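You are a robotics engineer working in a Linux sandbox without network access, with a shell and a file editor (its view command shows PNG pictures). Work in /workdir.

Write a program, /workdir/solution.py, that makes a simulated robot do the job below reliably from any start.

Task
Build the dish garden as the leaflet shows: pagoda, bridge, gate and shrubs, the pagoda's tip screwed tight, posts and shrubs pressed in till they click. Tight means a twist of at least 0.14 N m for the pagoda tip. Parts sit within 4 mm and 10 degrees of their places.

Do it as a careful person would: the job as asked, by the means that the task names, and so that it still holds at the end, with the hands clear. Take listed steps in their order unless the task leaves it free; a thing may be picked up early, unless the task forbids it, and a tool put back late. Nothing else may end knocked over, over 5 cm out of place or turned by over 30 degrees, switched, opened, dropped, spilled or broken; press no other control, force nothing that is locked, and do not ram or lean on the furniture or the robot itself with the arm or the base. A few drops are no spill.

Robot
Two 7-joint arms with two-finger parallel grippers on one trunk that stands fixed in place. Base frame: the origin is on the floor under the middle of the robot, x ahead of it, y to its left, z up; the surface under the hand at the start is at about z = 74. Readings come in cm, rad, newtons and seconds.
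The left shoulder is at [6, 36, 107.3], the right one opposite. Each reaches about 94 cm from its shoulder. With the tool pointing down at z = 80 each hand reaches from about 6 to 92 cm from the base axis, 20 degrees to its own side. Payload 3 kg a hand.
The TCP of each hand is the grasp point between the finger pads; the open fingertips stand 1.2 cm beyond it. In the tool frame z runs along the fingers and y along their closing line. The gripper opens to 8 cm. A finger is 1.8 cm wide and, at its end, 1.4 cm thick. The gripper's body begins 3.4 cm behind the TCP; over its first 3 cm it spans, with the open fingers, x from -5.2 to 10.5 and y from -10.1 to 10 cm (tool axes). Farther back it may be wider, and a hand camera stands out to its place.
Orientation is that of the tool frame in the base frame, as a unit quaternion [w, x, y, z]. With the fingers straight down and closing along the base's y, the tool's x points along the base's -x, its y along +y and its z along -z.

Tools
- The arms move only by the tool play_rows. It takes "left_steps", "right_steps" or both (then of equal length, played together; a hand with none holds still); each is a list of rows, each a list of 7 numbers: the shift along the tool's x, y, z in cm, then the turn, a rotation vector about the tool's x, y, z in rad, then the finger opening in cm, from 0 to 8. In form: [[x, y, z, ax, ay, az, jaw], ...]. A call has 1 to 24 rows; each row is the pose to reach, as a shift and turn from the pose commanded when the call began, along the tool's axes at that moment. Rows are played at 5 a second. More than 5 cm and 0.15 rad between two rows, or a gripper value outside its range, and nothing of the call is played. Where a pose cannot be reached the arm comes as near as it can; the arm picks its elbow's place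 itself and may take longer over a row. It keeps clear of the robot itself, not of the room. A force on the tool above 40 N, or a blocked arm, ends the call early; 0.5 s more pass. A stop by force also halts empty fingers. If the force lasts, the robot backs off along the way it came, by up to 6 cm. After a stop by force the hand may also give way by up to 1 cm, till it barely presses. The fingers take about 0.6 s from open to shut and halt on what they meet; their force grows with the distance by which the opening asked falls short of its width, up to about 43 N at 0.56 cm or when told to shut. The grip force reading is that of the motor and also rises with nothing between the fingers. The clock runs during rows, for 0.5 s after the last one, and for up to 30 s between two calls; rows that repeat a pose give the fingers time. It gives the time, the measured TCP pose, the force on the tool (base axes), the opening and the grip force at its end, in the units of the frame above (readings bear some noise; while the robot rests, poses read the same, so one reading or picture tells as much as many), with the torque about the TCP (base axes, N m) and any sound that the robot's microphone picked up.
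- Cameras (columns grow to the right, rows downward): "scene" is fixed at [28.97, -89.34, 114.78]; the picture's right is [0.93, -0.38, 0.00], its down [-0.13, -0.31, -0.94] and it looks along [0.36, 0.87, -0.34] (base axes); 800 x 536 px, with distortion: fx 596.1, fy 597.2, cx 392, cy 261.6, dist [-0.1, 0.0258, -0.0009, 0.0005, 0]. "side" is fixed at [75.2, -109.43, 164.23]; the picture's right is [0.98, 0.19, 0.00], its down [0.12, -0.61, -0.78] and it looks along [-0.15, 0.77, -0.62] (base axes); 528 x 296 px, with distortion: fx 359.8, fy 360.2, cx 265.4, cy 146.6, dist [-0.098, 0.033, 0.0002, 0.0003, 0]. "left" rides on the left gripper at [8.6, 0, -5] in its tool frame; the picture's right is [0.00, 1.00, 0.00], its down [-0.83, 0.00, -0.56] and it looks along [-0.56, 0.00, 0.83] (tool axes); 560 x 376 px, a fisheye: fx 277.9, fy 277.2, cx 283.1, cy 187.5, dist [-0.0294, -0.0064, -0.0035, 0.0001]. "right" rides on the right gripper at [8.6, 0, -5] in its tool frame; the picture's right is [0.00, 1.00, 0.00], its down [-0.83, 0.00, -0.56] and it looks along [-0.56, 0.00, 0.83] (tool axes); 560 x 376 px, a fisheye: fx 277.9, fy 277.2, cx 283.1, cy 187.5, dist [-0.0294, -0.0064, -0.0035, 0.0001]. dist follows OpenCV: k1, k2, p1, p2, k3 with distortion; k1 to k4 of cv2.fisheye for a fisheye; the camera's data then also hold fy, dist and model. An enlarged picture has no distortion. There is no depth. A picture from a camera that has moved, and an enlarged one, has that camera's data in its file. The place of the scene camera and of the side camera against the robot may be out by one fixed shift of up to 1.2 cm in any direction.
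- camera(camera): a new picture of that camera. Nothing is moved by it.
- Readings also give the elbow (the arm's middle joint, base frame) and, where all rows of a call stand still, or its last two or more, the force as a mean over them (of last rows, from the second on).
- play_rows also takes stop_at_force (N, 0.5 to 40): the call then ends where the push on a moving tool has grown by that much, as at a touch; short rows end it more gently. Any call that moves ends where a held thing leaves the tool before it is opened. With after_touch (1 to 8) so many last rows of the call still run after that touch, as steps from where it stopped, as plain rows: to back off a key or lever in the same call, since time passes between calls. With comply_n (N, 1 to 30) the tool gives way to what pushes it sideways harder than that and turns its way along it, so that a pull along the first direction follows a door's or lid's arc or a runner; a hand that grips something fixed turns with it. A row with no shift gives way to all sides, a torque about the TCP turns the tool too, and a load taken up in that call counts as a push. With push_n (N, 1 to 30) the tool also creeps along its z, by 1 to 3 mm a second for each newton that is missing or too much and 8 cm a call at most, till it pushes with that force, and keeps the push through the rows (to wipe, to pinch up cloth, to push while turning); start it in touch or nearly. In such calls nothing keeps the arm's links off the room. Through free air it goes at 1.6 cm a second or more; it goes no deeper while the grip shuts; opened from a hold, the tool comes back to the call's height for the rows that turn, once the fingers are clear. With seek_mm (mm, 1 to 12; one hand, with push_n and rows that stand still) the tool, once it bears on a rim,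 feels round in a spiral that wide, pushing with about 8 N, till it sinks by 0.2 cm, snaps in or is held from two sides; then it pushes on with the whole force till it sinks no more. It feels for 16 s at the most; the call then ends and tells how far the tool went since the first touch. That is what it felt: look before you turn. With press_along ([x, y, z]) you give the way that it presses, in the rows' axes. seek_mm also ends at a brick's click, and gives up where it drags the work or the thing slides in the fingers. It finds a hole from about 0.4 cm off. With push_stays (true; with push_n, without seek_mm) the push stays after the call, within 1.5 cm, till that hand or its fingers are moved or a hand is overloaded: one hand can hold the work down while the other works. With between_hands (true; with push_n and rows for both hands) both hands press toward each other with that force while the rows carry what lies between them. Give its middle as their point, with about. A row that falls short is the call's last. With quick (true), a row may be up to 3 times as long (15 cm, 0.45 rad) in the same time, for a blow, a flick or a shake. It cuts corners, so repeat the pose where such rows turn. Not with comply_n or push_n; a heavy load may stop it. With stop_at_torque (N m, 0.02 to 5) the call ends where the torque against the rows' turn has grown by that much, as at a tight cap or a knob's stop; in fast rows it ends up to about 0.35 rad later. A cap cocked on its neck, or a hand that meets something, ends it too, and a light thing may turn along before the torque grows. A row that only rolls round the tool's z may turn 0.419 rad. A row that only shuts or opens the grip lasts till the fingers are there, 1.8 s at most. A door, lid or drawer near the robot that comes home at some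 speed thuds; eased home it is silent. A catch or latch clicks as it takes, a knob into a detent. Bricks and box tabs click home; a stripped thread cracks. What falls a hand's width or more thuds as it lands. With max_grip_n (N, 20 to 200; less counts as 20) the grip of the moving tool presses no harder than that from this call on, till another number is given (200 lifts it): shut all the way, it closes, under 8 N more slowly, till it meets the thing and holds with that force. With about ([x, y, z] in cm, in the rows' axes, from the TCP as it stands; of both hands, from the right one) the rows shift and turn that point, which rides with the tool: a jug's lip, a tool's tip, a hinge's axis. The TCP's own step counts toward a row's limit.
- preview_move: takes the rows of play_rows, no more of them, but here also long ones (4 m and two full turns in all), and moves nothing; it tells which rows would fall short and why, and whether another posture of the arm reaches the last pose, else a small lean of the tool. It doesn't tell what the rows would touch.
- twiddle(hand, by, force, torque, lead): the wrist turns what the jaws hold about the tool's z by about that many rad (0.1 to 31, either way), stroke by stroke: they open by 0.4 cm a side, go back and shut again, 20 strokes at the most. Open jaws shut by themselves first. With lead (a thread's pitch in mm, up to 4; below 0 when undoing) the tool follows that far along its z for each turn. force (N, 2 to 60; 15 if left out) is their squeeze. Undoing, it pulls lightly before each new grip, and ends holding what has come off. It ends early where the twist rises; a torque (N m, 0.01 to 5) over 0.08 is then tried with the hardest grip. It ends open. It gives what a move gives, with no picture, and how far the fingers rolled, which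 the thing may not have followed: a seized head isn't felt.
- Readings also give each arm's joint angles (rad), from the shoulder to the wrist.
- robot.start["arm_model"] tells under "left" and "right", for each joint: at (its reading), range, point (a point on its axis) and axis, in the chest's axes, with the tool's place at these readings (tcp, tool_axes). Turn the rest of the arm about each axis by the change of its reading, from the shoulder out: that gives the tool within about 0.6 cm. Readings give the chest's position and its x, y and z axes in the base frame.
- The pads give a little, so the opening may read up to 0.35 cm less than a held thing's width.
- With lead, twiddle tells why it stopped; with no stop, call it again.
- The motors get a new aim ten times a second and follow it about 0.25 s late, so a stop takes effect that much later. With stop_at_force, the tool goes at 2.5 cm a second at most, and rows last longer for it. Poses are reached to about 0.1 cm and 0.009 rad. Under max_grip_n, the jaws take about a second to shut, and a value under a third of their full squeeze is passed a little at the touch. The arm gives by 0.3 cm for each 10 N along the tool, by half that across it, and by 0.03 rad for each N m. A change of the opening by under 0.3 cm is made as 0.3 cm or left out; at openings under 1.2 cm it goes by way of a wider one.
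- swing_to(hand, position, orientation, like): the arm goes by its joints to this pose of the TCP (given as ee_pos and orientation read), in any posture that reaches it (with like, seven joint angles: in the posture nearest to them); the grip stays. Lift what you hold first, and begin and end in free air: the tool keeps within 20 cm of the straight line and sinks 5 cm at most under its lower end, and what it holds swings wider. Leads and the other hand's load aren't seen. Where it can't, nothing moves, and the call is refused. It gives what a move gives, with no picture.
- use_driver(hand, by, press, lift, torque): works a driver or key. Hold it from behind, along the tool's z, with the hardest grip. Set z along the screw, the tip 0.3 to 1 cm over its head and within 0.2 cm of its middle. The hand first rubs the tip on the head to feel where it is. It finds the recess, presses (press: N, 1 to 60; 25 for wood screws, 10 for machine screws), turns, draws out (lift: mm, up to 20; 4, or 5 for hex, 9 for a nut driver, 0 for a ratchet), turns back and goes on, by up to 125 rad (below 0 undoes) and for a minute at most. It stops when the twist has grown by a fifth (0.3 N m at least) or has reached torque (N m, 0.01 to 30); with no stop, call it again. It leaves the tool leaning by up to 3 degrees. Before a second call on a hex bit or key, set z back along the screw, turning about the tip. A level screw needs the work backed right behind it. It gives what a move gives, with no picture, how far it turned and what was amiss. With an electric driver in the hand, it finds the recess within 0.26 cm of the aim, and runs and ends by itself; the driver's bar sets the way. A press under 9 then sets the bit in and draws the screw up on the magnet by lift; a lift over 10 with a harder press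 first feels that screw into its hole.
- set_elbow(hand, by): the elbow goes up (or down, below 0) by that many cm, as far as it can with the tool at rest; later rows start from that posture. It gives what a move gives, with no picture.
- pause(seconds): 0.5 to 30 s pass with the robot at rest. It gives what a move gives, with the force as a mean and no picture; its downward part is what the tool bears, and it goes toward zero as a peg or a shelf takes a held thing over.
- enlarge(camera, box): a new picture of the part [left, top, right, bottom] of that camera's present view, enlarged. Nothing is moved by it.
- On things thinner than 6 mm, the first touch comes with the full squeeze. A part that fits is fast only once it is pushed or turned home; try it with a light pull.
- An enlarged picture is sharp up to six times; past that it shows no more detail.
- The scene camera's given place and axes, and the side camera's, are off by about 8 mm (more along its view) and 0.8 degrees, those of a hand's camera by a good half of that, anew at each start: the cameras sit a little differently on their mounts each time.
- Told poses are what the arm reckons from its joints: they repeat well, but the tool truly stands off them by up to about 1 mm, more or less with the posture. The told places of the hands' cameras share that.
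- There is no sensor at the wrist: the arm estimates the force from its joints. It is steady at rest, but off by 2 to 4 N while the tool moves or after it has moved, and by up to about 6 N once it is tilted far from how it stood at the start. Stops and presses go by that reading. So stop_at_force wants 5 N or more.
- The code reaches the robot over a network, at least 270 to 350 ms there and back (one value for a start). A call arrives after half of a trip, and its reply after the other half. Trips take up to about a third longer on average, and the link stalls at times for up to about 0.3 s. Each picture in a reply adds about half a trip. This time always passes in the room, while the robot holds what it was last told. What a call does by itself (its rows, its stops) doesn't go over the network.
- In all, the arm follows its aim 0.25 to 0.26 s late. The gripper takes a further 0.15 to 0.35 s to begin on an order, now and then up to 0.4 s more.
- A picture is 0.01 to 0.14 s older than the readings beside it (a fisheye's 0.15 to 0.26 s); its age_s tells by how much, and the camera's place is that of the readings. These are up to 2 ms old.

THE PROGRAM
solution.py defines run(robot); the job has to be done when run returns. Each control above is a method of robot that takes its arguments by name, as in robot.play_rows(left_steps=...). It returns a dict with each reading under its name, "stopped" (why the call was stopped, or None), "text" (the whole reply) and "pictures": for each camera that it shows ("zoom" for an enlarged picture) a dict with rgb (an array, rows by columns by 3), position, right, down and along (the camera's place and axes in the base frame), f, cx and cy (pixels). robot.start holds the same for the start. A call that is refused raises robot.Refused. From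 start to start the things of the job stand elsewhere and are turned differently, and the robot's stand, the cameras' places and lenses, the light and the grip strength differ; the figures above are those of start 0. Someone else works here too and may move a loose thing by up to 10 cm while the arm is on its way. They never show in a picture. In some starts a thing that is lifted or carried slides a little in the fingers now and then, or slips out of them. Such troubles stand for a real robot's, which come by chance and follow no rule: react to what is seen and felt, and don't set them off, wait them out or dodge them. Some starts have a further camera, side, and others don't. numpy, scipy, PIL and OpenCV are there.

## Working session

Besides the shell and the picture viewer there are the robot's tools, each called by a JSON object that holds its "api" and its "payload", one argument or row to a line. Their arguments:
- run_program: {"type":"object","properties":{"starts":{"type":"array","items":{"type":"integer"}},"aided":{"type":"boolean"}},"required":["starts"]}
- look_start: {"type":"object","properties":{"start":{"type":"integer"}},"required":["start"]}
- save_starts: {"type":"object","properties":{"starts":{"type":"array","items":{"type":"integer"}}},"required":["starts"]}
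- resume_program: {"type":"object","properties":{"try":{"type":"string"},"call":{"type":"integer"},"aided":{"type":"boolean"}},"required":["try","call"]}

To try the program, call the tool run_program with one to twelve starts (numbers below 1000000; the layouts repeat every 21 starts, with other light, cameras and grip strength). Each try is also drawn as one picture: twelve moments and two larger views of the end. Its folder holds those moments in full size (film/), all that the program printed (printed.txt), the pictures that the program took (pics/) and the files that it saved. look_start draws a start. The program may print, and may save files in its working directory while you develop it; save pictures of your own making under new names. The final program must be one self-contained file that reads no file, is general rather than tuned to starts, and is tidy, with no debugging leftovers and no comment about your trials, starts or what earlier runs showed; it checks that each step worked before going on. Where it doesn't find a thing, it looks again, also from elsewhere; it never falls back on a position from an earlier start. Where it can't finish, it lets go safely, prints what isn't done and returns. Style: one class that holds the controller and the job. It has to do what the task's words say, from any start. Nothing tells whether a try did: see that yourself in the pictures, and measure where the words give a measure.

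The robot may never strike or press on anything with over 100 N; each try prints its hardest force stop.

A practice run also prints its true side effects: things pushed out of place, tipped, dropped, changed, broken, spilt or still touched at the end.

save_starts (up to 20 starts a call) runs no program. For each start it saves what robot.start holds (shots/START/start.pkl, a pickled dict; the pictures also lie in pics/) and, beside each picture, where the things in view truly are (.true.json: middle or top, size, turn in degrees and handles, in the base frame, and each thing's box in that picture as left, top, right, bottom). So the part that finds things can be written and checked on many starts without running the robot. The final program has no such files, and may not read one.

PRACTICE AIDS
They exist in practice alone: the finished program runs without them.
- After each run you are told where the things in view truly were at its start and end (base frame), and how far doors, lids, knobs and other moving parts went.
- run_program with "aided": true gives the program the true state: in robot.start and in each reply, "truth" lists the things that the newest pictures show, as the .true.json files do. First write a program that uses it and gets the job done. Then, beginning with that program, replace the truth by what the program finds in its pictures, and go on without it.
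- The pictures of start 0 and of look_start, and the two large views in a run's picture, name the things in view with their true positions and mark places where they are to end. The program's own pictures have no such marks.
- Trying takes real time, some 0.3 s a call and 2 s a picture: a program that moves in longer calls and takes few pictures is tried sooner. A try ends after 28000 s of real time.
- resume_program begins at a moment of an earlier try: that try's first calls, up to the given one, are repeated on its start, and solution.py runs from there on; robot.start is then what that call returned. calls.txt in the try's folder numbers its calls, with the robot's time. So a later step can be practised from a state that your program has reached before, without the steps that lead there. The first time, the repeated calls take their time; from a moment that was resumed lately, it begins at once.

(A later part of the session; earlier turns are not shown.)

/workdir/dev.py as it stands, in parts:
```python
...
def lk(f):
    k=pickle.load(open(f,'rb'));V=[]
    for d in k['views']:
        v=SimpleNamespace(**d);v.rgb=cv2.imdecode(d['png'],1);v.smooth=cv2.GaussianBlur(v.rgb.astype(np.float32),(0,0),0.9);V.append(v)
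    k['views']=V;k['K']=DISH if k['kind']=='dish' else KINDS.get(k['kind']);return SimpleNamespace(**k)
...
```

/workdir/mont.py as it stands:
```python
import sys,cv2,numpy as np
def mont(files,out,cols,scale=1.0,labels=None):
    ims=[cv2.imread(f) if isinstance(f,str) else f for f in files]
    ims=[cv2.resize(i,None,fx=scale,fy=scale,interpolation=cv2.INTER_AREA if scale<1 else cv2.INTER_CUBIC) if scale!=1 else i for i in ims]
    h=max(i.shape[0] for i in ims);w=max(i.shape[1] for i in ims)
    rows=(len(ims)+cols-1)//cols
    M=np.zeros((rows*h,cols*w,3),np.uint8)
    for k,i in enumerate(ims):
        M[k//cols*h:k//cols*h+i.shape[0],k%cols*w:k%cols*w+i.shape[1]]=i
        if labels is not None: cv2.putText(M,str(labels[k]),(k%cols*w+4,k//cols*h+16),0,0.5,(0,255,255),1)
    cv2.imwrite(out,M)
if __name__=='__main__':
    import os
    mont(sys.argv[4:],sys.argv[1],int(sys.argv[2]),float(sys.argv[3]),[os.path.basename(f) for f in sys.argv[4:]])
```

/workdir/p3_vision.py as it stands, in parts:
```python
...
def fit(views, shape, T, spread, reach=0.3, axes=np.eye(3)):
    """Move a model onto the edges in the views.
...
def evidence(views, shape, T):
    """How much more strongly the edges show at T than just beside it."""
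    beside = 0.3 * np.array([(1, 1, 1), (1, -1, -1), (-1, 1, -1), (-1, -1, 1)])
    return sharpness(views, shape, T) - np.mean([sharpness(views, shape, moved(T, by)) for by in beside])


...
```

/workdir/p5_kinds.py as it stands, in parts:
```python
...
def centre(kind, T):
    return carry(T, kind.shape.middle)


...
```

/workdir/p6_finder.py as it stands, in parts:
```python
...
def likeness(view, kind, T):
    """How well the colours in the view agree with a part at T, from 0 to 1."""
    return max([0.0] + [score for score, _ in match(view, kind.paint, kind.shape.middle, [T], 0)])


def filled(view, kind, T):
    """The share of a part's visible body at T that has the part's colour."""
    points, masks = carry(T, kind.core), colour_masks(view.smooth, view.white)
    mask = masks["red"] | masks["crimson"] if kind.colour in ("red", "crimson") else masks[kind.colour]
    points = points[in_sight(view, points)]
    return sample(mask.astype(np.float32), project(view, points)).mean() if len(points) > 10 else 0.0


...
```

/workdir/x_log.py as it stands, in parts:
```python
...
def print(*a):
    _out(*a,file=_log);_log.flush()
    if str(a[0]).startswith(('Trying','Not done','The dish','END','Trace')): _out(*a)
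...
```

```bash
cd /workdir && cat p4_arm.py && cat dev.py off.py lg.sh zk.py why.py t10.py sub.py | head -150
```

```text
# ------------------------------------------------------------------------------------- arms

def make_arm(data, chest):
    points, axes = carry(chest, data["point"]), unit(data["axis"]) @ chest[:3, :3].T
    tool = chest @ frame(data["tcp"], data["tool_axes"])
    cross = np.array([np.cross(np.eye(3), a) for a in axes])
    low, high = np.array(data["range"]).T
    return SimpleNamespace(points=points, axes=axes, cross=cross, tool=tool, at=np.array(data["at"]),
                           low=low, high=high, shoulder=points[0], sign=np.sign(axes[0, 2]))


def forward(arm, joints):
    """For rows of joint angles: the tool's poses, the joints' axes and a point on each axis."""
    R, p = np.tile(np.eye(3), (len(joints), 1, 1)), np.zeros((len(joints), 3))
    axes, points = [], []
    for k, change in enumerate((joints - arm.at).T[:, :, None, None]):
        axes.append(R @ arm.axes[k])
        points.append(R @ arm.points[k] + p)
        R = R @ (np.eye(3) + np.sin(change) * arm.cross[k] + (1 - np.cos(change)) * (arm.cross[k] @ arm.cross[k]))
        p = points[-1] - R @ arm.points[k]
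    T = np.tile(np.eye(4), (len(joints), 1, 1))
    T[:, :3, :3], T[:, :3, 3] = R @ arm.tool[:3, :3], R @ arm.tool[:3, 3] + p
    return T, np.stack(axes, 1), np.stack(points, 1)


def solve(arm, targets, joints, rounds, rest=None):
    """Damped least squares from the given joints. Returns them and how far each pose is missed (cm)."""
    for count in range(rounds + 1):
        T, axes, points = forward(arm, joints)
        error = np.c_[(targets[:, :3, 3] - T[:, :3, 3]) / 100,
                      Rotation.from_matrix(targets[:, :3, :3] @ T[:, :3, :3].transpose(0, 2, 1)).as_rotvec()]
        if count == rounds:
            return joints, np.linalg.norm(error * np.repeat([100, 30], 3), axis=1)
        pull = 0 * joints if rest is None or count > rounds - 6 else 0.3 * (rest - joints) * [0, 0, 1, 0, 0.5, 0, 0]
        Jt = np.concatenate([np.cross(axes, T[:, None, :3, 3] - points) / 100, axes], 2)
        J = Jt.transpose(0, 2, 1)
        error = error - (J @ pull[..., None])[..., 0]
        step = pull + (Jt @ np.linalg.solve(J @ Jt + 2e-4 * np.eye(6), error[..., None]))[..., 0]
        step /= np.maximum(1, np.abs(step).max(1, keepdims=True) / 0.35)
        joints = np.clip(joints + step, arm.low, arm.high)
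        joints[:, 3] = np.maximum(joints[:, 3], 0.5)


def bearing(arm, point):
    return np.degrees(np.arctan2(point[1] - arm.shoulder[1], point[0] - arm.shoulder[0]))


def lean_and_spin(arm, T):
    """A tool pose as a lean away from straight down and a spin that lies within the wrist's range."""
    lean = swing(-Z, T[:3, 2])
    middle = bearing(arm, T[:3, 3]) + 45 * arm.sign
    return rotvec_of(lean), middle + (yaw_of(inv(lean) @ T @ inv(DOWN)) - middle + 180) % 360 - 180


def awkwardness(arm, joints, miss):
    """A cost for each posture; inf where it misses its pose or comes near a joint's end."""
    room = np.minimum(joints - arm.low, arm.high - joints)[:, [0, 1, 2, 4, 5, 6]].min(1)
    cost = (2 * np.maximum(0, 0.45 - joints[:, 5]) * (1 + 4 * np.abs(joints[:, 4])) + 0.5 * joints[:, 4] ** 2
            + 2 * np.maximum(0, 0.85 - joints[:, 3]) + 4 * np.maximum(0, 0.35 - room) + 0.5 * joints[:, 2] ** 4)
    return np.where((miss < 0.1) & (room > 0.06) & (np.abs(joints[:, 4]) < 1.9), cost, np.inf)


def natural(arm, targets):
    """The elbow-up posture for each tool pose, and its awkwardness."""
    targets = np.array(targets)
    heading = np.radians([bearing(arm, T[:3, 3]) for T in targets])
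    spin = np.radians([lean_and_spin(arm, T)[1] for T in targets])
    rest = np.tile([0, 0.5, 0, 1.8, 0, 0.9, 0], (len(targets), 1))
    rest[:, 0], rest[:, 6] = arm.sign * heading, arm.sign * (heading - spin)
    joints, miss = solve(arm, targets, np.clip(rest, arm.low, arm.high), 22, rest)
    return joints, awkwardness(arm, joints, miss)


def follow(arm, joints, path):
    """The postures that the arm takes along a path of rows, and their awkwardness."""
    postures, misses = [np.array([joints])], []
    for T in path:
        posture, miss = solve(arm, T[None], postures[-1], 3)
        postures.append(posture)
        misses.append(miss)
    postures = np.concatenate(postures[1:])
    return postures, awkwardness(arm, postures, np.concatenate(misses))


def line(start, end, step=4.0):
    count = int(np.ceil(max(gap(start, end) / step, twist(start, end) / 7, 1e-6)))
    return [blend(start, end, (k + 1) / count) for k in range(count)]


def route(arm, start, end, ease=1.0):
    """Poses from start to end, with the wrist spinning the way round that its range allows.

    With ease under 1 the tool is upright midway, and leans only over that share of the way at each end.
    """
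    (lean_a, spin_a), (lean_b, spin_b) = lean_and_spin(arm, start), lean_and_spin(arm, end)
    if twist(start, end) < 25:
        spin_b = spin_a + (spin_b - spin_a + 180) % 360 - 180
    leaning = np.linalg.norm(lean_b - lean_a) if ease == 1 else max(map(np.linalg.norm, (lean_a, lean_b))) / ease
    count = int(np.ceil(max(gap(start, end) / 4, (leaning + abs(np.radians(spin_b - spin_a))) / 0.13, 1e-6)))
    return [pose(start[:3, 3] + (end[:3, 3] - start[:3, 3]) * s,
                 lean_a * max(0, 1 - s / ease) + lean_b * max(0, 1 - (1 - s) / ease))
            @ turn(Z, spin_a + (spin_b - spin_a) * s) @ DOWN for s in np.arange(1, count + 1) / count]


def tool_at(point, spin=0.0, tilt=0.0):
    """A tool pose; with tilt above zero the fingers lean away from the camera, which comes down."""
    return flat(*point, spin) @ turn(Y, -tilt) @ DOWN


# -------------------------------------------------------------------------------- clearance
# A box is a pose, three half sizes and a margin that is added all round.

def box(width, depth, low, high, x=0.0, y=0.0, margin=0.0):
    return shift(x, y, (low + high) / 2), np.array([width, depth, high - low]) / 2, margin


def boxes_at(T, boxes):
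    return [(T @ B, half, margin) for B, half, margin in boxes]


def box_solid(B, half, margin=0.0):
    return place_solid(B, np.c_[np.r_[np.eye(3), -np.eye(3)], np.tile(half + margin, 2)])


def finger_boxes(jaw):
    return [part for side in (-1, 1) for part in (
        box(1.3, 1.25, -1.4, 0.85, y=side * (jaw / 2 + 0.72), margin=0.25),
        box(1.6, 2.2, -3.5, -1.8, y=side * (jaw / 2 + 1.3), margin=0.25))]


def body_boxes():
    """The palm, its motor box, the camera on its stalk, and the wrist."""
    camera = shift(9.1, 0, -8.0) @ turn(Y, 45)
    return [box(3.6, 19.3, -6.0, -3.9, margin=0.5), box(5.2, 19.1, -11.5, -6.2, margin=0.7),
            box(2.2, 6.0, -9.2, -5.3, x=-4.1, margin=0.3), *boxes_at(camera, [box(3.1, 3.1, -1.55, 1.55, margin=0.2)]),
            box(5.0, 1.0, -11.0, -9.6, x=5.0, margin=0.4), box(5.0, 3.0, -15.0, -12.0, x=5.0, margin=1.5),
            box(0.0, 0.0, -25.0, -14.0, margin=5.0)]


FOREARM = [box(0.0, 12.0, -34.0, 0.0, margin=5.8)]


def forearm_poses(arm, joints):
    _, axes, points = forward(arm, joints)
    along, across = arm.sign * axes[:, 4], axes[:, 5]
    T = np.tile(np.eye(4), (len(joints), 1, 1))
    T[:, :3] = np.stack([np.cross(across, along), across, along, points[:, 4]], 2)
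    return T


def clearance(poses, boxes, obstacles, far=3.0):
    """For each pose, the smallest gap (up to far) between the boxes that ride on it and the obstacles."""
    own, half, margin = (np.array(v) for v in zip(*boxes))
    other, other_half, other_margin = (np.array(v) for v in zip(*obstacles))
    own = np.asarray(poses)[:, None] @ own
    centres = np.einsum("mij,nkmi->nkmj", other[:, :3, :3], own[:, :, None, :3, 3] - other[:, :3, 3])
    distance = np.linalg.norm(np.maximum(np.abs(centres) - other_half, 0), axis=3)
    n, k, m = np.nonzero(distance < (np.linalg.norm(half, axis=1) + margin + far)[:, None] + other_margin)
    turned = own[n, k, :3, :3].transpose(0, 2, 1) @ other[m, :3, :3]
    crossed = np.cross(turned[:, :, None], np.eye(3)).reshape(-1, 9, 3)
    nearest = centres[n, k, m] - np.clip(centres[n, k, m], -other_half[m], other_half[m])
    axes = unit(np.concatenate([np.tile(np.eye(3), (len(n), 1, 1)), turned, crossed, nearest[:, None]], 1))
    gaps = (np.abs(axes @ centres[n, k, m, :, None]) - np.abs(axes) @ other_half[m, :, None]
            - np.abs(axes @ turned.transpose(0, 2, 1)) @ half[k, :, None]).max((1, 2), initial=-far)
    out = np.full(len(own), far)
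    np.minimum.at(out, n, gaps - margin[k] - other_margin[m])
    return out


import pickle,glob,sys,os
for _f in sorted(glob.glob('/workdir/p[0-9]_*.py')): exec(compile(open(_f).read(),_f,'exec'))
from mont import mont
np.set_printoptions(suppress=True,linewidth=160,precision=3)
def lv(f,corr=np.eye(4)):
    z=pickle.load(open(f,'rb')); v=make_view(z,corr); v.z=z
    if 'pose' in z:
        v.tool=np.eye(4); v.tool[:3,3]=z['pose'][0]; v.tool[:3,:3]=z['pose'][1]
    return v
def overlay(view,items,s=1.0,gain=1.0):
    im=np.clip(view.rgb[:,:,::-1]*float(gain),0,255).astype(np.uint8)
    im=cv2.resize(im,None,fx=s,fy=s,interpolation=cv2.INTER_CUBIC)
    for m,T in items:
        e=find_edges(view,m,T,0.04)
        for i,p in enumerate(e.uv):
            q=(p+0.5)*s-0.5
            cv2.circle(im,(int(q[0]*16),int(q[1]*16)),14,(0,255,0) if e.found[i]>0.5 else (255,0,255),-1,cv2.LINE_AA,4)
    return im
def ortho(view,T,xr,yr,s):
    xs=np.arange(xr[0],xr[1],1/s);ys=np.arange(yr[1],yr[0],-1/s);A,B=np.meshgrid(xs,ys)
    uv=project(view,carry(T,np.c_[A.ravel(),B.ravel(),0*A.ravel()])).reshape(*A.shape,2).astype(np.float32)
    return cv2.remap(np.ascontiguousarray(view.rgb[:,:,::-1]),uv,None,cv2.INTER_CUBIC)
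def grid(im,xr,yr,s,st=1,gain=1):
    im=np.clip(im*float(gain),0,255).astype(np.uint8)
    for x in np.arange(np.ceil(xr[0]/st)*st,xr[1],st):
        u=int(round((x-xr[0])*s)); cv2.putText(im,'%g'%x,(u-6,im.shape[0]-4),0,0.4,(0,255,255),1)
        for y in np.arange(np.ceil(yr[0]/st)*st,yr[1],st):
            v=int(round((yr[1]-y)*s)); cv2.drawMarker(im,(u,v),(255,255,0),0,5,1)
            cv2.putText(im,'%g'%y,(0,v+4),0,0.4,(0,255,255),1)
    return im
def shapefit(groups,build,par,free,step=0.15,reach=0.2,spread=(2,2,.3,1,1,20),vs=(0.04,0.05),eye=None,quiet=False):
    """groups: list of [views,T]; joint fit of shape params, poses, per view offsets, optional hand-eye (view.hand index)"""
    par=dict(par); nf=len(free); views=[v for g in groups for v in g[0]]; ne=0 if eye is None else 6*len(eye)
    n=nf+6*len(groups)+6*len(views)+ne
    rad=np.repeat([1,np.pi/180],3)
    prior=np.r_[np.full(nf,1/0.3**2),np.tile(1/(np.array(spread)*rad+1e-6)**2,len(groups)),np.tile(1/(np.repeat(vs,3)*rad)**2,len(views)),np.tile(1/(np.repeat([.4,.4],3)*rad)**2,ne//6)]
    tot=np.zeros(n)
    def pts(par,ref):
        out=[]
        for (e,_),(e0,_) in zip(build(**par),build(**ref)):
            for (a,b,*_),(a0,b0,*_) in zip(e,e0):
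                c=max(1,int(np.linalg.norm(b0-a0)/step)); out+=[a+(b-a)*(i+.5)/c for i in range(c)]
        return np.array(out)
    for w in narrowing(reach)+[0.04]*2:
        m=model(build(**par),step); D=[(pts({**par,k:par[k]+1e-3},par)-m.points)/1e-3 for k in free]
        H=np.diag(prior);b=-prior*tot;tot[:nf]=0;b[:nf]=0;vi=0;fo=ex=0;mm=[]
        for gi,g in enumerate(groups):
            for v in g[0]:
                T=g[1];s=find_edges(v,m,T,w);J=np.zeros((len(s.index),n))
                if len(s.index):
                    for k in range(nf): J[:,k]=(s.slope*(D[k][s.index]@T[:3,:3].T)).sum(1)
                    o=nf+6*gi;J[:,o:o+6]=np.c_[s.slope,np.cross(s.points-T[:3,3],s.slope)]
                    Jc=-np.c_[s.slope@v.T[:3,:3],np.cross(s.points-v.T[:3,3],s.slope)@v.T[:3,:3]]
                    o=nf+6*len(groups)+6*vi;J[:,o:o+6]=Jc
                    if ne: o=n-ne+6*v.hand;J[:,o:o+6]=Jc
                    H+=J.T@(J*s.weight[:,None]);b+=J.T@(s.weight*s.miss);fo+=s.found.sum();ex+=len(s.index);mm+=list(abs(s.miss))
                vi+=1
        d=np.linalg.solve(H,b);tot+=d
        for k in range(nf): par[free[k]]+=d[k]
        for gi,g in enumerate(groups):
            e=d[nf+6*gi:nf+6*gi+6];g[1]=pose(g[1][:3,3]+e[:3],e[3:])@pose(-g[1][:3,3])@g[1]
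        for vi,v in enumerate(views):
            e=d[nf+6*len(groups)+6*vi:][:6]+(d[n-ne+6*v.hand:][:6] if ne else 0);v.T=v.T@pose(e[:3],e[3:])
    if not quiet:
        print({k:round(float(par[k]),3) for k in free},'share %.2f med %.2f'%(fo/ex,np.median(mm)))
        for g in groups: print('  pose',g[1][:3,3],np.degrees(rotvec_of(g[1])))
        print('  view rms',np.sqrt((tot[nf+6*len(groups):n-ne].reshape(-1,6)**2).mean(0))/rad)
        if ne: print('  eye',tot[n-ne:].reshape(-1,6)/rad)
    return par,m,(tot[n-ne:].reshape(-1,6) if ne else None)
def lk(f):
    k=pickle.load(open(f,'rb'));V=[]
    for d in k['views']:
        v=SimpleNamespace(**d);v.rgb=cv2.imdecode(d['png'],1);v.smooth=cv2.GaussianBlur(v.rgb.astype(np.float32),(0,0),0.9);V.append(v)
    k['views']=V;k['K']=DISH if k['kind']=='dish' else KINDS.get(k['kind']);return SimpleNamespace(**k)
def kf(run,n): return sorted(glob.glob('/workdir/runs/%s*/k%04d_*.pk'%(run,n)))[0]
from dev import *
import time
def start_of(n): return pickle.load(open('/workdir/shots/%d/start.pkl'%n,'rb'))
def load(f,n=0):
    d=pickle.load(open(f,'rb'));g=Gardener(SimpleNamespace(start=start_of(n)))
    g.dish,g.rack,g.leaflet,g.wall=d['dish'],d['rack'],d['leaflet'],d['wall']
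    for t,(nm,T,fell) in zip(g.things,d['things']): t.T,t.fell,t.sure=T,fell,1.
    for s,(i,done) in zip(g.steps,d['steps']): s.thing=None if i is None else g.things[i];s.done=done
    for h,e in zip(g.hands,d['hands']):
        vars(h).update(e);h.load=None if e['load'] is None else g.things[e['load']]
    return g
def tl(P): return '%.0f/%.0f'%(np.degrees(np.arctan2(-P[2,0],-P[2,2])),np.degrees(np.arctan2(P[0,1],P[1,1])))
#!/bin/bash
# lg.sh RUN pattern before after
grep -v "ident #" runs/$1/log.txt | sed 's/np.float64//g; s/  */ /g' | grep -m${5:-1} -B$3 -A$4 -E "$2" | cut -c1-170
# zk.py RUN cols size radius n[:viewindex] ... : cropped overlays (part, and base if a state dump is there)
from off import *
run,cols,size,rad=sys.argv[1],int(sys.argv[2]),int(sys.argv[3]),float(sys.argv[4]);ims=[];lab=[]
for a in sys.argv[5:]:
    r=run
    if '@' in a: r,a=a.split('@')
    n,*i=a.split(':');n=int(n);k=lk(kf(r,n))
    st=[f for f in sorted(glob.glob('runs/%s*/s*.pk'%r)) if int(f.split('/s')[-1][:4])<=n]
    for v in ([k.views[int(i[0])]] if i else k.views):
        items=[(k.K.shape,k.T)]
        p=centre(k.K,k.T)-Z*(rad/4);c=project(v,p)[0];s=size/2/(v.fx*rad/np.linalg.norm(p-v.T[:3,3]))
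        g=np.clip(120/np.median(v.rgb),1,2.2);im=overlay(v,items,s,g)
        B=getattr(k,'B',None)
        if B is not None:
            K=KINDS['deck'] if k.kind=='railing' else DISH;v.screens=[place_solid(k.T,q) for q in k.K.shape.solids]
            for q in outline(v,K.shape,B).uv: q=(q+.5)*s-.5;cv2.circle(im,(int(q[0]*16),int(q[1]*16)),14,(255,255,0),-1,cv2.LINE_AA,4)
        im=np.pad(im,((size,size),(size,size),(0,0)));u,w=(c*s+size).astype(int);h=size//2
        ims.append(im[w-h:w+h,u-h:u+h]);lab.append('%d %s'%(n,v.name))
mont(ims,'v/a.png',cols,1,lab)
from off import *
def why(g,h,t,poses,widths,rise,top=8):
    obs=g.obstacles(t);rows=[]
    for P,w in zip(poses,widths):
        Ps=[P,moved(P,Z*rise/2),moved(P,Z*rise)];j,c=natural(h.arm,Ps);miss=solve(h.arm,np.array(Ps),j,0)[1].max()
        b=clearance(Ps,body_boxes(),obs,1.5).min();f=clearance(Ps,finger_boxes(w+.7),obs,.5).min();a=clearance(forearm_poses(h.arm,j),FOREARM,obs).min()
        score=min(b,1)+min(f*3,0)+min(a,0)-miss-(0 if np.isfinite(c).all() else .5)
        k=np.argmin([clearance(Ps,body_boxes(),[o],1.5).min() for o in obs]);kb=np.argmin([clearance(Ps,[o],obs,1.5).min() for o in body_boxes()])
        rows.append((score,'%s %s w%.1f body %.2f (part %d vs %s) fing %.2f arm %.2f post %.1f miss %.2f j %s'%(h.name[0],tl(P),w,b,kb,np.round(obs[k][0][:3,3]),f,a,c.max(),miss,np.round(j[0],1))))
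    for r in sorted(rows,key=lambda r:-r[0])[:top]: print('  ',r[1])
if __name__=='__main__':
  for r in sys.argv[1:]:
    g=load(sorted(glob.glob('runs/%s/s*_adv.pk'%r))[-1]);s=next(s for s in g.steps if not s.done)
    print(r,'dish',g.dish[:2,3],'leaflet',g.leaflet[:2,3],'%.0f'%yaw_of(g.leaflet),'wall',g.wall)
    for t in g.loose(s.name)[:1]:
        print(t.name,centre(t.kind,t.T),'axis',t.T[:3,2],'x',t.T[:3,0],[(h.name,len(G),'%.1f'%c.min()) for h,G,c in g.starts(t)]);fl=lowest(t.kind,t.T)
        G=firm_grips(t.kind,t.T,fl)+rough_grips(t.kind,t.T,fl);h=g.hands[int(t.T[1,3]<0)]
        why(g,h,t,[t.T@q.pose for q in G],[q.width for q in G],5,5)
        if s.name=='railing':
          for h in g.hands: G=firm_grips(t.kind,UPRIGHT,-9);why(g,h,t,[g.goal(s)@q.pose for q in G],[q.width for q in G],3,3)
from off import *
for f in ['runs/034_start1/s0370_adv.pk']+[sorted(glob.glob('runs/034_start%d/s*_adv.pk'%s))[-1] for s in (2,4)]+['runs/033_start0/s0102_adv.pk']:
    g=load(f);s=next(s for s in g.steps if not s.done)
    for t in g.loose(s.name):
        t0=time.time();p=g.plan(t,s);print(f[5:],t.name,t.T[:3,3],'tilt %.0f'%angle(t.T[:3,2],Z),'cost %.2f'%p.cost,*((p.hand.name,p.grip.width,p.grip.firm,tl(t.T@p.grip.pose),p.then,tl(p.T),p.T[:3,3]) if np.isfinite(p.cost) else ()),'%.1fs'%(time.time()-t0))
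def sub(f,a,b,n=1):
    f='/workdir/'+f;s=open(f).read(); assert s.count(a)>=1,(f,a); open(f,'w').write(s.replace(a,b) if n==0 else s.replace(a,b,n))
def between(f,a,b,new):
    f='/workdir/'+f;s=open(f).read();i=s.index(a);j=s.index(b,i+1);open(f,'w').write(s[:i]+new+s[j:])
```

```bash
cd /workdir && grep -v "ident #" runs/035_start0/log.txt | sed 's/np.float64//g; s/  */ /g' | sed -n '/red shrub plan/,$p' | cut -c1-170 | head -70
```

```text
== #438 t1041 red shrub plan 5.05 left w3.8 -0/5 rest -6/125 [ 45.23 -18. 75.91] 2.4s
 confirm #440 red shrub 0.89 d [ 0.02 -0.08 0. ] 0.2
 held #445 True l 0.26 w 4.43 d(tool) [-0.08 0.05 0.03] [-2.83 2.1 -1.62]
 plan 3.48 left w4.4 -0/5 rest -4/96 [45.05 18.62 75.78] 1.0s
 confirm #451 red shrub 0.72 d [ 0. -0.29 0. ] 1.7
== #451 t1076 red shrub plan 1.13 left w3.8 -48/-32 seat 42/106 1.8s
 confirm #455 red shrub 0.98 d [0.03 0.11 0. ] 0.0
 held #460 True l 0.69 w 4.0 d(tool) [ 0.03 -0.02 -0.03] [-0.3 0.19 0.27]
 plan 0.59 left w4.0 -48/-31 seat 42/106 0.0s
 reg D 0.53 [0.01 0.06 0. ] | l 0.56 [ 0.03 0.09 -0.04] | r 0.59 [-0. -0.02 0.02] ang 122
 held #466 True l 0.35 r 0.30 w 4.0 d(tool) [-0.02 0.06 -0.03] [-0.42 -1.07 0.38]
 lower left 0.15 [0.03 0.02] calls 2 F [-1.3 1.1 -1.2]
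 press False calls 4 [ 0.01 -0.05 0.01]
 reg D 0.54 [ 0.02 -0.02 0. ] | l 0.51 [ 0.03 0.09 -0.04] | r 0.63 [-0.01 -0. 0. ] ang 121
 held #479 True l 0.43 r 0.29 w 4.0 d(tool) [-0.01 0.01 0. ] [ 0.07 0.84 -0.08]
 lower left 0.15 [ 0.01 -0.01] calls 2 F [-0.8 -1.7 -0.6]
 press False calls 4 [-0.05 0.03 -0.03]
 reg D 0.55 [-0.01 -0. 0. ] | l 0.53 [ 0.03 0.09 -0.05] | r 0.64 [-0. -0. 0.01] ang 122
 held #492 True l 0.47 r 0.29 w 4.0 d(tool) [-0.05 0.02 -0.03] [ 0.04 0.08 -0.04]
 lower left 1.13 [0. 0.03] calls 2 F [-1.3 -0.9 -1.1]
 seek left 0.15 [-0.05 0.23]
 #503 l [74.34 -0.54 80.3 ] F [ 4. -3.3 0.3] w 4.0 | | snap
 press True calls 4 [ 0.04 -0.01 -0.16]
 reg D 0.62 [0.02 0.03 0. ] | l 0.56 [ 0.02 0.03 -0. ] | r 0.72 [-0.03 -0.02 0.01] ang 104
 check #507 True ev 0.23 fill 0.96 0.99 [-0. -0.01 -0.04] 0.9
== #507 t1230 green shrub plan 8.64 left w5.2 28/45 rest 28/151 [43.77 17.28 75.89] ROUGH 3.0s
== #507 t1230 green shrub plan 1.32 left w3.8 15/165 seat -75/-89 0.7s
 confirm #509 green shrub 0.99 d [ 0.03 -0.1 0. ] 0.2
 held #514 True l 0.26 w 3.91 d(tool) [ 0.49 -0. 0.77] [ 0.19 16.73 0.63]
 plan 0.41 left w3.9 15/165 seat -58/-89 0.0s
 reg D 0.48 [-0.03 -0.02 -0. ] | l 0.41 [-0.04 0.05 -0. ] | r 0.57 [ 0.01 -0. -0. ] ang 49
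 held #518 False l 0.08 r -0.00 w 3.91 d(tool) [0. 0. 0.] [0. 0. 0.]
Trying again: the green shrub does not show clearly in the fingers.
 plan 2.44 left w3.9 -58/-89 rest 32/-151 [42. 26.46 75.97] ROUGH 1.6s
 confirm #526 green shrub 0.97 d [-0.18 0.06 0. ] 0.0
== #526 t1290 green shrub plan 8.65 left w5.2 28/45 rest 28/151 [37.77 11.28 75.89] ROUGH 3.0s
== #526 t1290 green shrub plan 0.44 left w3.8 -42/30 seat 48/106 1.8s
 confirm #529 green shrub 0.98 d [-0.23 0.15 0. ] 0.5
 held #534 True l 0.71 w 4.0 d(tool) [ 0.05 -0. 0.03] [-0.27 -0.38 0.3 ]
 plan 0.21 left w4.0 -42/30 seat 48/106 0.0s
 reg D 0.39 [0.01 0. 0. ] | l 0.52 [ 0.04 0.12 -0.06] | r 0.56 [-0. -0.01 0.01] ang 135
 held #538 True l 0.53 r 0.35 w 4.0 d(tool) [-0.02 0.08 0.03] [-0.38 -0.42 0.42]
 lower left 0.16 [0.04 0. ] calls 2 F [-0.9 -2.3 -0.5]
 press False calls 4 [ 0.01 -0.06 -0.02]
 reg D 0.36 [ 0.01 -0.02 -0. ] | l 0.42 [ 0.02 0.08 -0.07] | r 0.56 [ 0.01 0.01 -0.01] ang 134
 held #551 True l 0.59 r 0.32 w 4.0 d(tool) [-0.04 -0.02 0.02] [ 0.26 0.16 -0.29]
 lower left 0.16 [0.02 0.04] calls 3 F [-0.7 -1.7 -1. ]
 press False calls 4 [-0.04 -0.09 0. ]
 reg D 0.38 [ 0. 0. -0.] | l 0.21 [ 0.01 -0.01 -0.03] | r 0.56 [ 0. 0.01 -0.01] ang 134
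 held #563 True l 0.54 r 0.34 w 4.0 d(tool) [ 0.04 0.02 -0.02] [ 0.05 0.09 -0.05]
 lower left 1.08 [-0.01 0.02] calls 2 F [-2.1 -1. -2.4]
 #567 l [74.75 7.34 80.62] F [-1.7 -1. -0.7] w 4.0 | it sank and bears again, or is held from two sid | the left tool went since the first touch: [0.05, 0.07, -0.94]
 seek left 0.15 [0.05 0.08]
 press False calls 4 [ 0.02 0.01 -0.01]
 reg D 0.37 [-0. -0. -0.] | l 0.48 [ 0.02 0.11 -0.06] | r 0.56 [ 0.01 0. -0. ] ang 134
 held #574 True l 0.55 r 0.34 w 4.0 d(tool) [-0.04 -0.04 -0.02] [ 0.37 0.18 -0.4 ]
 lower left 1.21 [-0.04 0.02] calls 2 F [-0.9 -2.3 -0.6]
 #581 l [74.7 7.43 80.6 ] F [-1.5 -2.2 0.3] w 4.0 | it sank and bears again, or is held from two sid | the left tool went since the first touch: [0.0, -0.14, -1.05]
 seek left 0.17 [-0.02 -0.13]
 press False calls 4 [ 0.05 -0.05 -0.01]
 reg D 0.36 [-0.01 0.02 0. ] | l 0.18 [ 0.01 0. -0.01] | r 0.57 [ 0. -0.01 0.01] ang 135
 held #588 True l 0.56 r 0.23 w 4.0 d(tool) [0.05 0.02 0.06] [ 0.1 -1.3 -0.11]
 lower left 0.99 [-0.02 -0.05] calls 2 F [-2.5 -1. -0.9]
 #592 l [74.74 7.41 80.58] F [-1.8 -2.5 0. ] w 4.0 | it sank and bears again, or is held from two sid | the left tool went since the first touch: [-0.01, 0.06, -0.91]
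 seek left 0.08 [-0.01 0.03]
 press False calls 4 [ 0.02 -0.03 -0.01]
 reg D 0.40 [ 0.01 -0. 0. ] | l 0.50 [ 0.04 0.1 -0.05] | r 0.57 [-0. -0.01 0.01] ang 134
 held #599 True l 0.61 r 0.35 w 4.0 d(tool) [-0.08 -0.04 -0.04] [ 0.12 0.14 -0.13]
 lower left 0.18 [0.05 0. ] calls 2 F [-0.7 -1.7 -0.7]
 press False calls 4 [-0.02 0. 0. ]
```

```bash
cd /workdir && cat > t14.py <<'E'
from dev import *
rows=[]
for f in sorted(glob.glob('runs/03[45]*/k*_conf.pk')):
    k=lk(f);v=k.views[0];K=k.K
    share=fit([v],K.shape,k.T,(1e-3,)*6,0.04)[1]
    rows.append((f[5:].replace('_start','/').replace('_conf.pk',''),k.kind,share,evidence([v],K.shape,k.T),likeness(v,K,k.T),filled(v,K,k.T),np.linalg.norm(centre(K,k.T)-centre(K,k.T0))))
print(len(rows))
for r in sorted(rows,key=lambda r:r[2]*min(1,r[3]/.4)*min(1,.5+r[5]))[:45]: print('%-16s %-13s sh %.2f ev %.2f like %.2f fill %.2f d %.2f'%r)
E
python3 t14.py
```

```text
168
034/1/k0356      red shrub     sh 0.75 ev -0.01 like 0.26 fill 0.99 d 1.84
034/1/k0367      red shrub     sh 0.44 ev 0.01 like 0.00 fill 0.20 d 1.82
034/6/k0101      large roof    sh 0.40 ev 0.04 like 0.00 fill 0.02 d 1.30
035/4/k0094      large roof    sh 0.40 ev 0.09 like 0.00 fill 0.00 d 0.95
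035/1/k0202      medium roof   sh 0.73 ev 0.05 like 0.05 fill 0.47 d 0.26
035/5/k0134      large roof    sh 0.44 ev 0.13 like 0.49 fill 0.80 d 0.97
035/4/k0218      tip           sh 0.60 ev 0.10 like 0.28 fill 0.48 d 0.68
035/5/k0167      large roof    sh 0.43 ev 0.14 like 0.51 fill 0.83 d 1.37
034/1/k0342      red shrub     sh 0.73 ev 0.09 like 0.12 fill 0.75 d 1.12
035/0/k0184      medium roof   sh 0.55 ev 0.12 like 0.88 fill 0.98 d 1.33
035/5/k0200      large roof    sh 0.47 ev 0.17 like 0.50 fill 0.85 d 1.65
035/0/k0180      medium roof   sh 0.62 ev 0.18 like 0.51 fill 0.92 d 0.13
035/0/k0307      tip           sh 0.63 ev 0.20 like 0.75 fill 0.95 d 0.28
035/0/k0287      tip           sh 0.66 ev 0.23 like 0.59 fill 0.82 d 1.40
035/1/k0208      medium roof   sh 0.80 ev 0.20 like 0.27 fill 0.51 d 0.34
035/1/k0214      medium roof   sh 0.80 ev 0.21 like 0.42 fill 0.59 d 0.29
035/0/k0289      tip           sh 0.77 ev 0.22 like 0.61 fill 0.93 d 0.39
035/4/k0027      railing       sh 0.85 ev 0.28 like 0.61 fill 0.75 d 0.21
035/0/k0526      green shrub   sh 0.98 ev 0.25 like 0.84 fill 0.98 d 0.19
035/2/k0295      deck          sh 1.00 ev 0.60 like 0.14 fill 0.22 d 0.10
035/2/k0280      deck          sh 1.00 ev 0.60 like 0.12 fill 0.22 d 0.13
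035/2/k0265      deck          sh 1.00 ev 0.61 like 0.14 fill 0.23 d 0.11
035/2/k0325      deck          sh 1.00 ev 0.59 like 0.09 fill 0.23 d 0.11
035/2/k0310      deck          sh 1.00 ev 0.60 like 0.16 fill 0.23 d 0.12
035/0/k0028      railing       sh 0.92 ev 0.32 like 0.68 fill 0.78 d 0.09
035/2/k0340      deck          sh 0.99 ev 0.58 like 0.14 fill 0.25 d 0.10
035/5/k0025      railing       sh 0.92 ev 0.33 like 0.65 fill 0.78 d 0.12
035/2/k0026      railing       sh 0.91 ev 0.33 like 0.67 fill 0.78 d 0.07
034/2/k0029      railing       sh 0.91 ev 0.34 like 0.65 fill 0.78 d 0.13
035/0/k0027      railing       sh 0.92 ev 0.34 like 0.66 fill 0.78 d 0.12
035/7/k0023      railing       sh 0.93 ev 0.35 like 0.66 fill 0.78 d 0.10
034/1/k0031      railing       sh 0.95 ev 0.34 like 0.68 fill 0.78 d 0.12
035/2/k0025      railing       sh 0.92 ev 0.35 like 0.66 fill 0.78 d 0.10
035/0/k0304      tip           sh 0.82 ev 0.41 like 0.77 fill 0.99 d 0.22
035/1/k0028      railing       sh 0.96 ev 0.34 like 0.68 fill 0.78 d 0.13
035/11/k0050     railing       sh 0.93 ev 0.35 like 0.68 fill 0.78 d 0.10
034/2/k0028      railing       sh 0.92 ev 0.36 like 0.66 fill 0.78 d 0.12
035/1/k0156      medium roof   sh 0.82 ev 0.47 like 0.83 fill 1.00 d 0.18
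034/6/k0029      railing       sh 0.93 ev 0.35 like 0.67 fill 0.78 d 0.17
035/5/k0024      railing       sh 0.95 ev 0.35 like 0.67 fill 0.78 d 0.13
034/1/k0149      medium roof   sh 0.83 ev 0.45 like 0.79 fill 1.00 d 0.14
034/1/k0030      railing       sh 0.96 ev 0.35 like 0.66 fill 0.78 d 0.12
034/6/k0028      railing       sh 0.93 ev 0.37 like 0.72 fill 0.78 d 0.16
035/7/k0022      railing       sh 0.93 ev 0.37 like 0.68 fill 0.78 d 0.12
035/1/k0027      railing       sh 0.95 ev 0.36 like 0.66 fill 0.78 d 0.14
```

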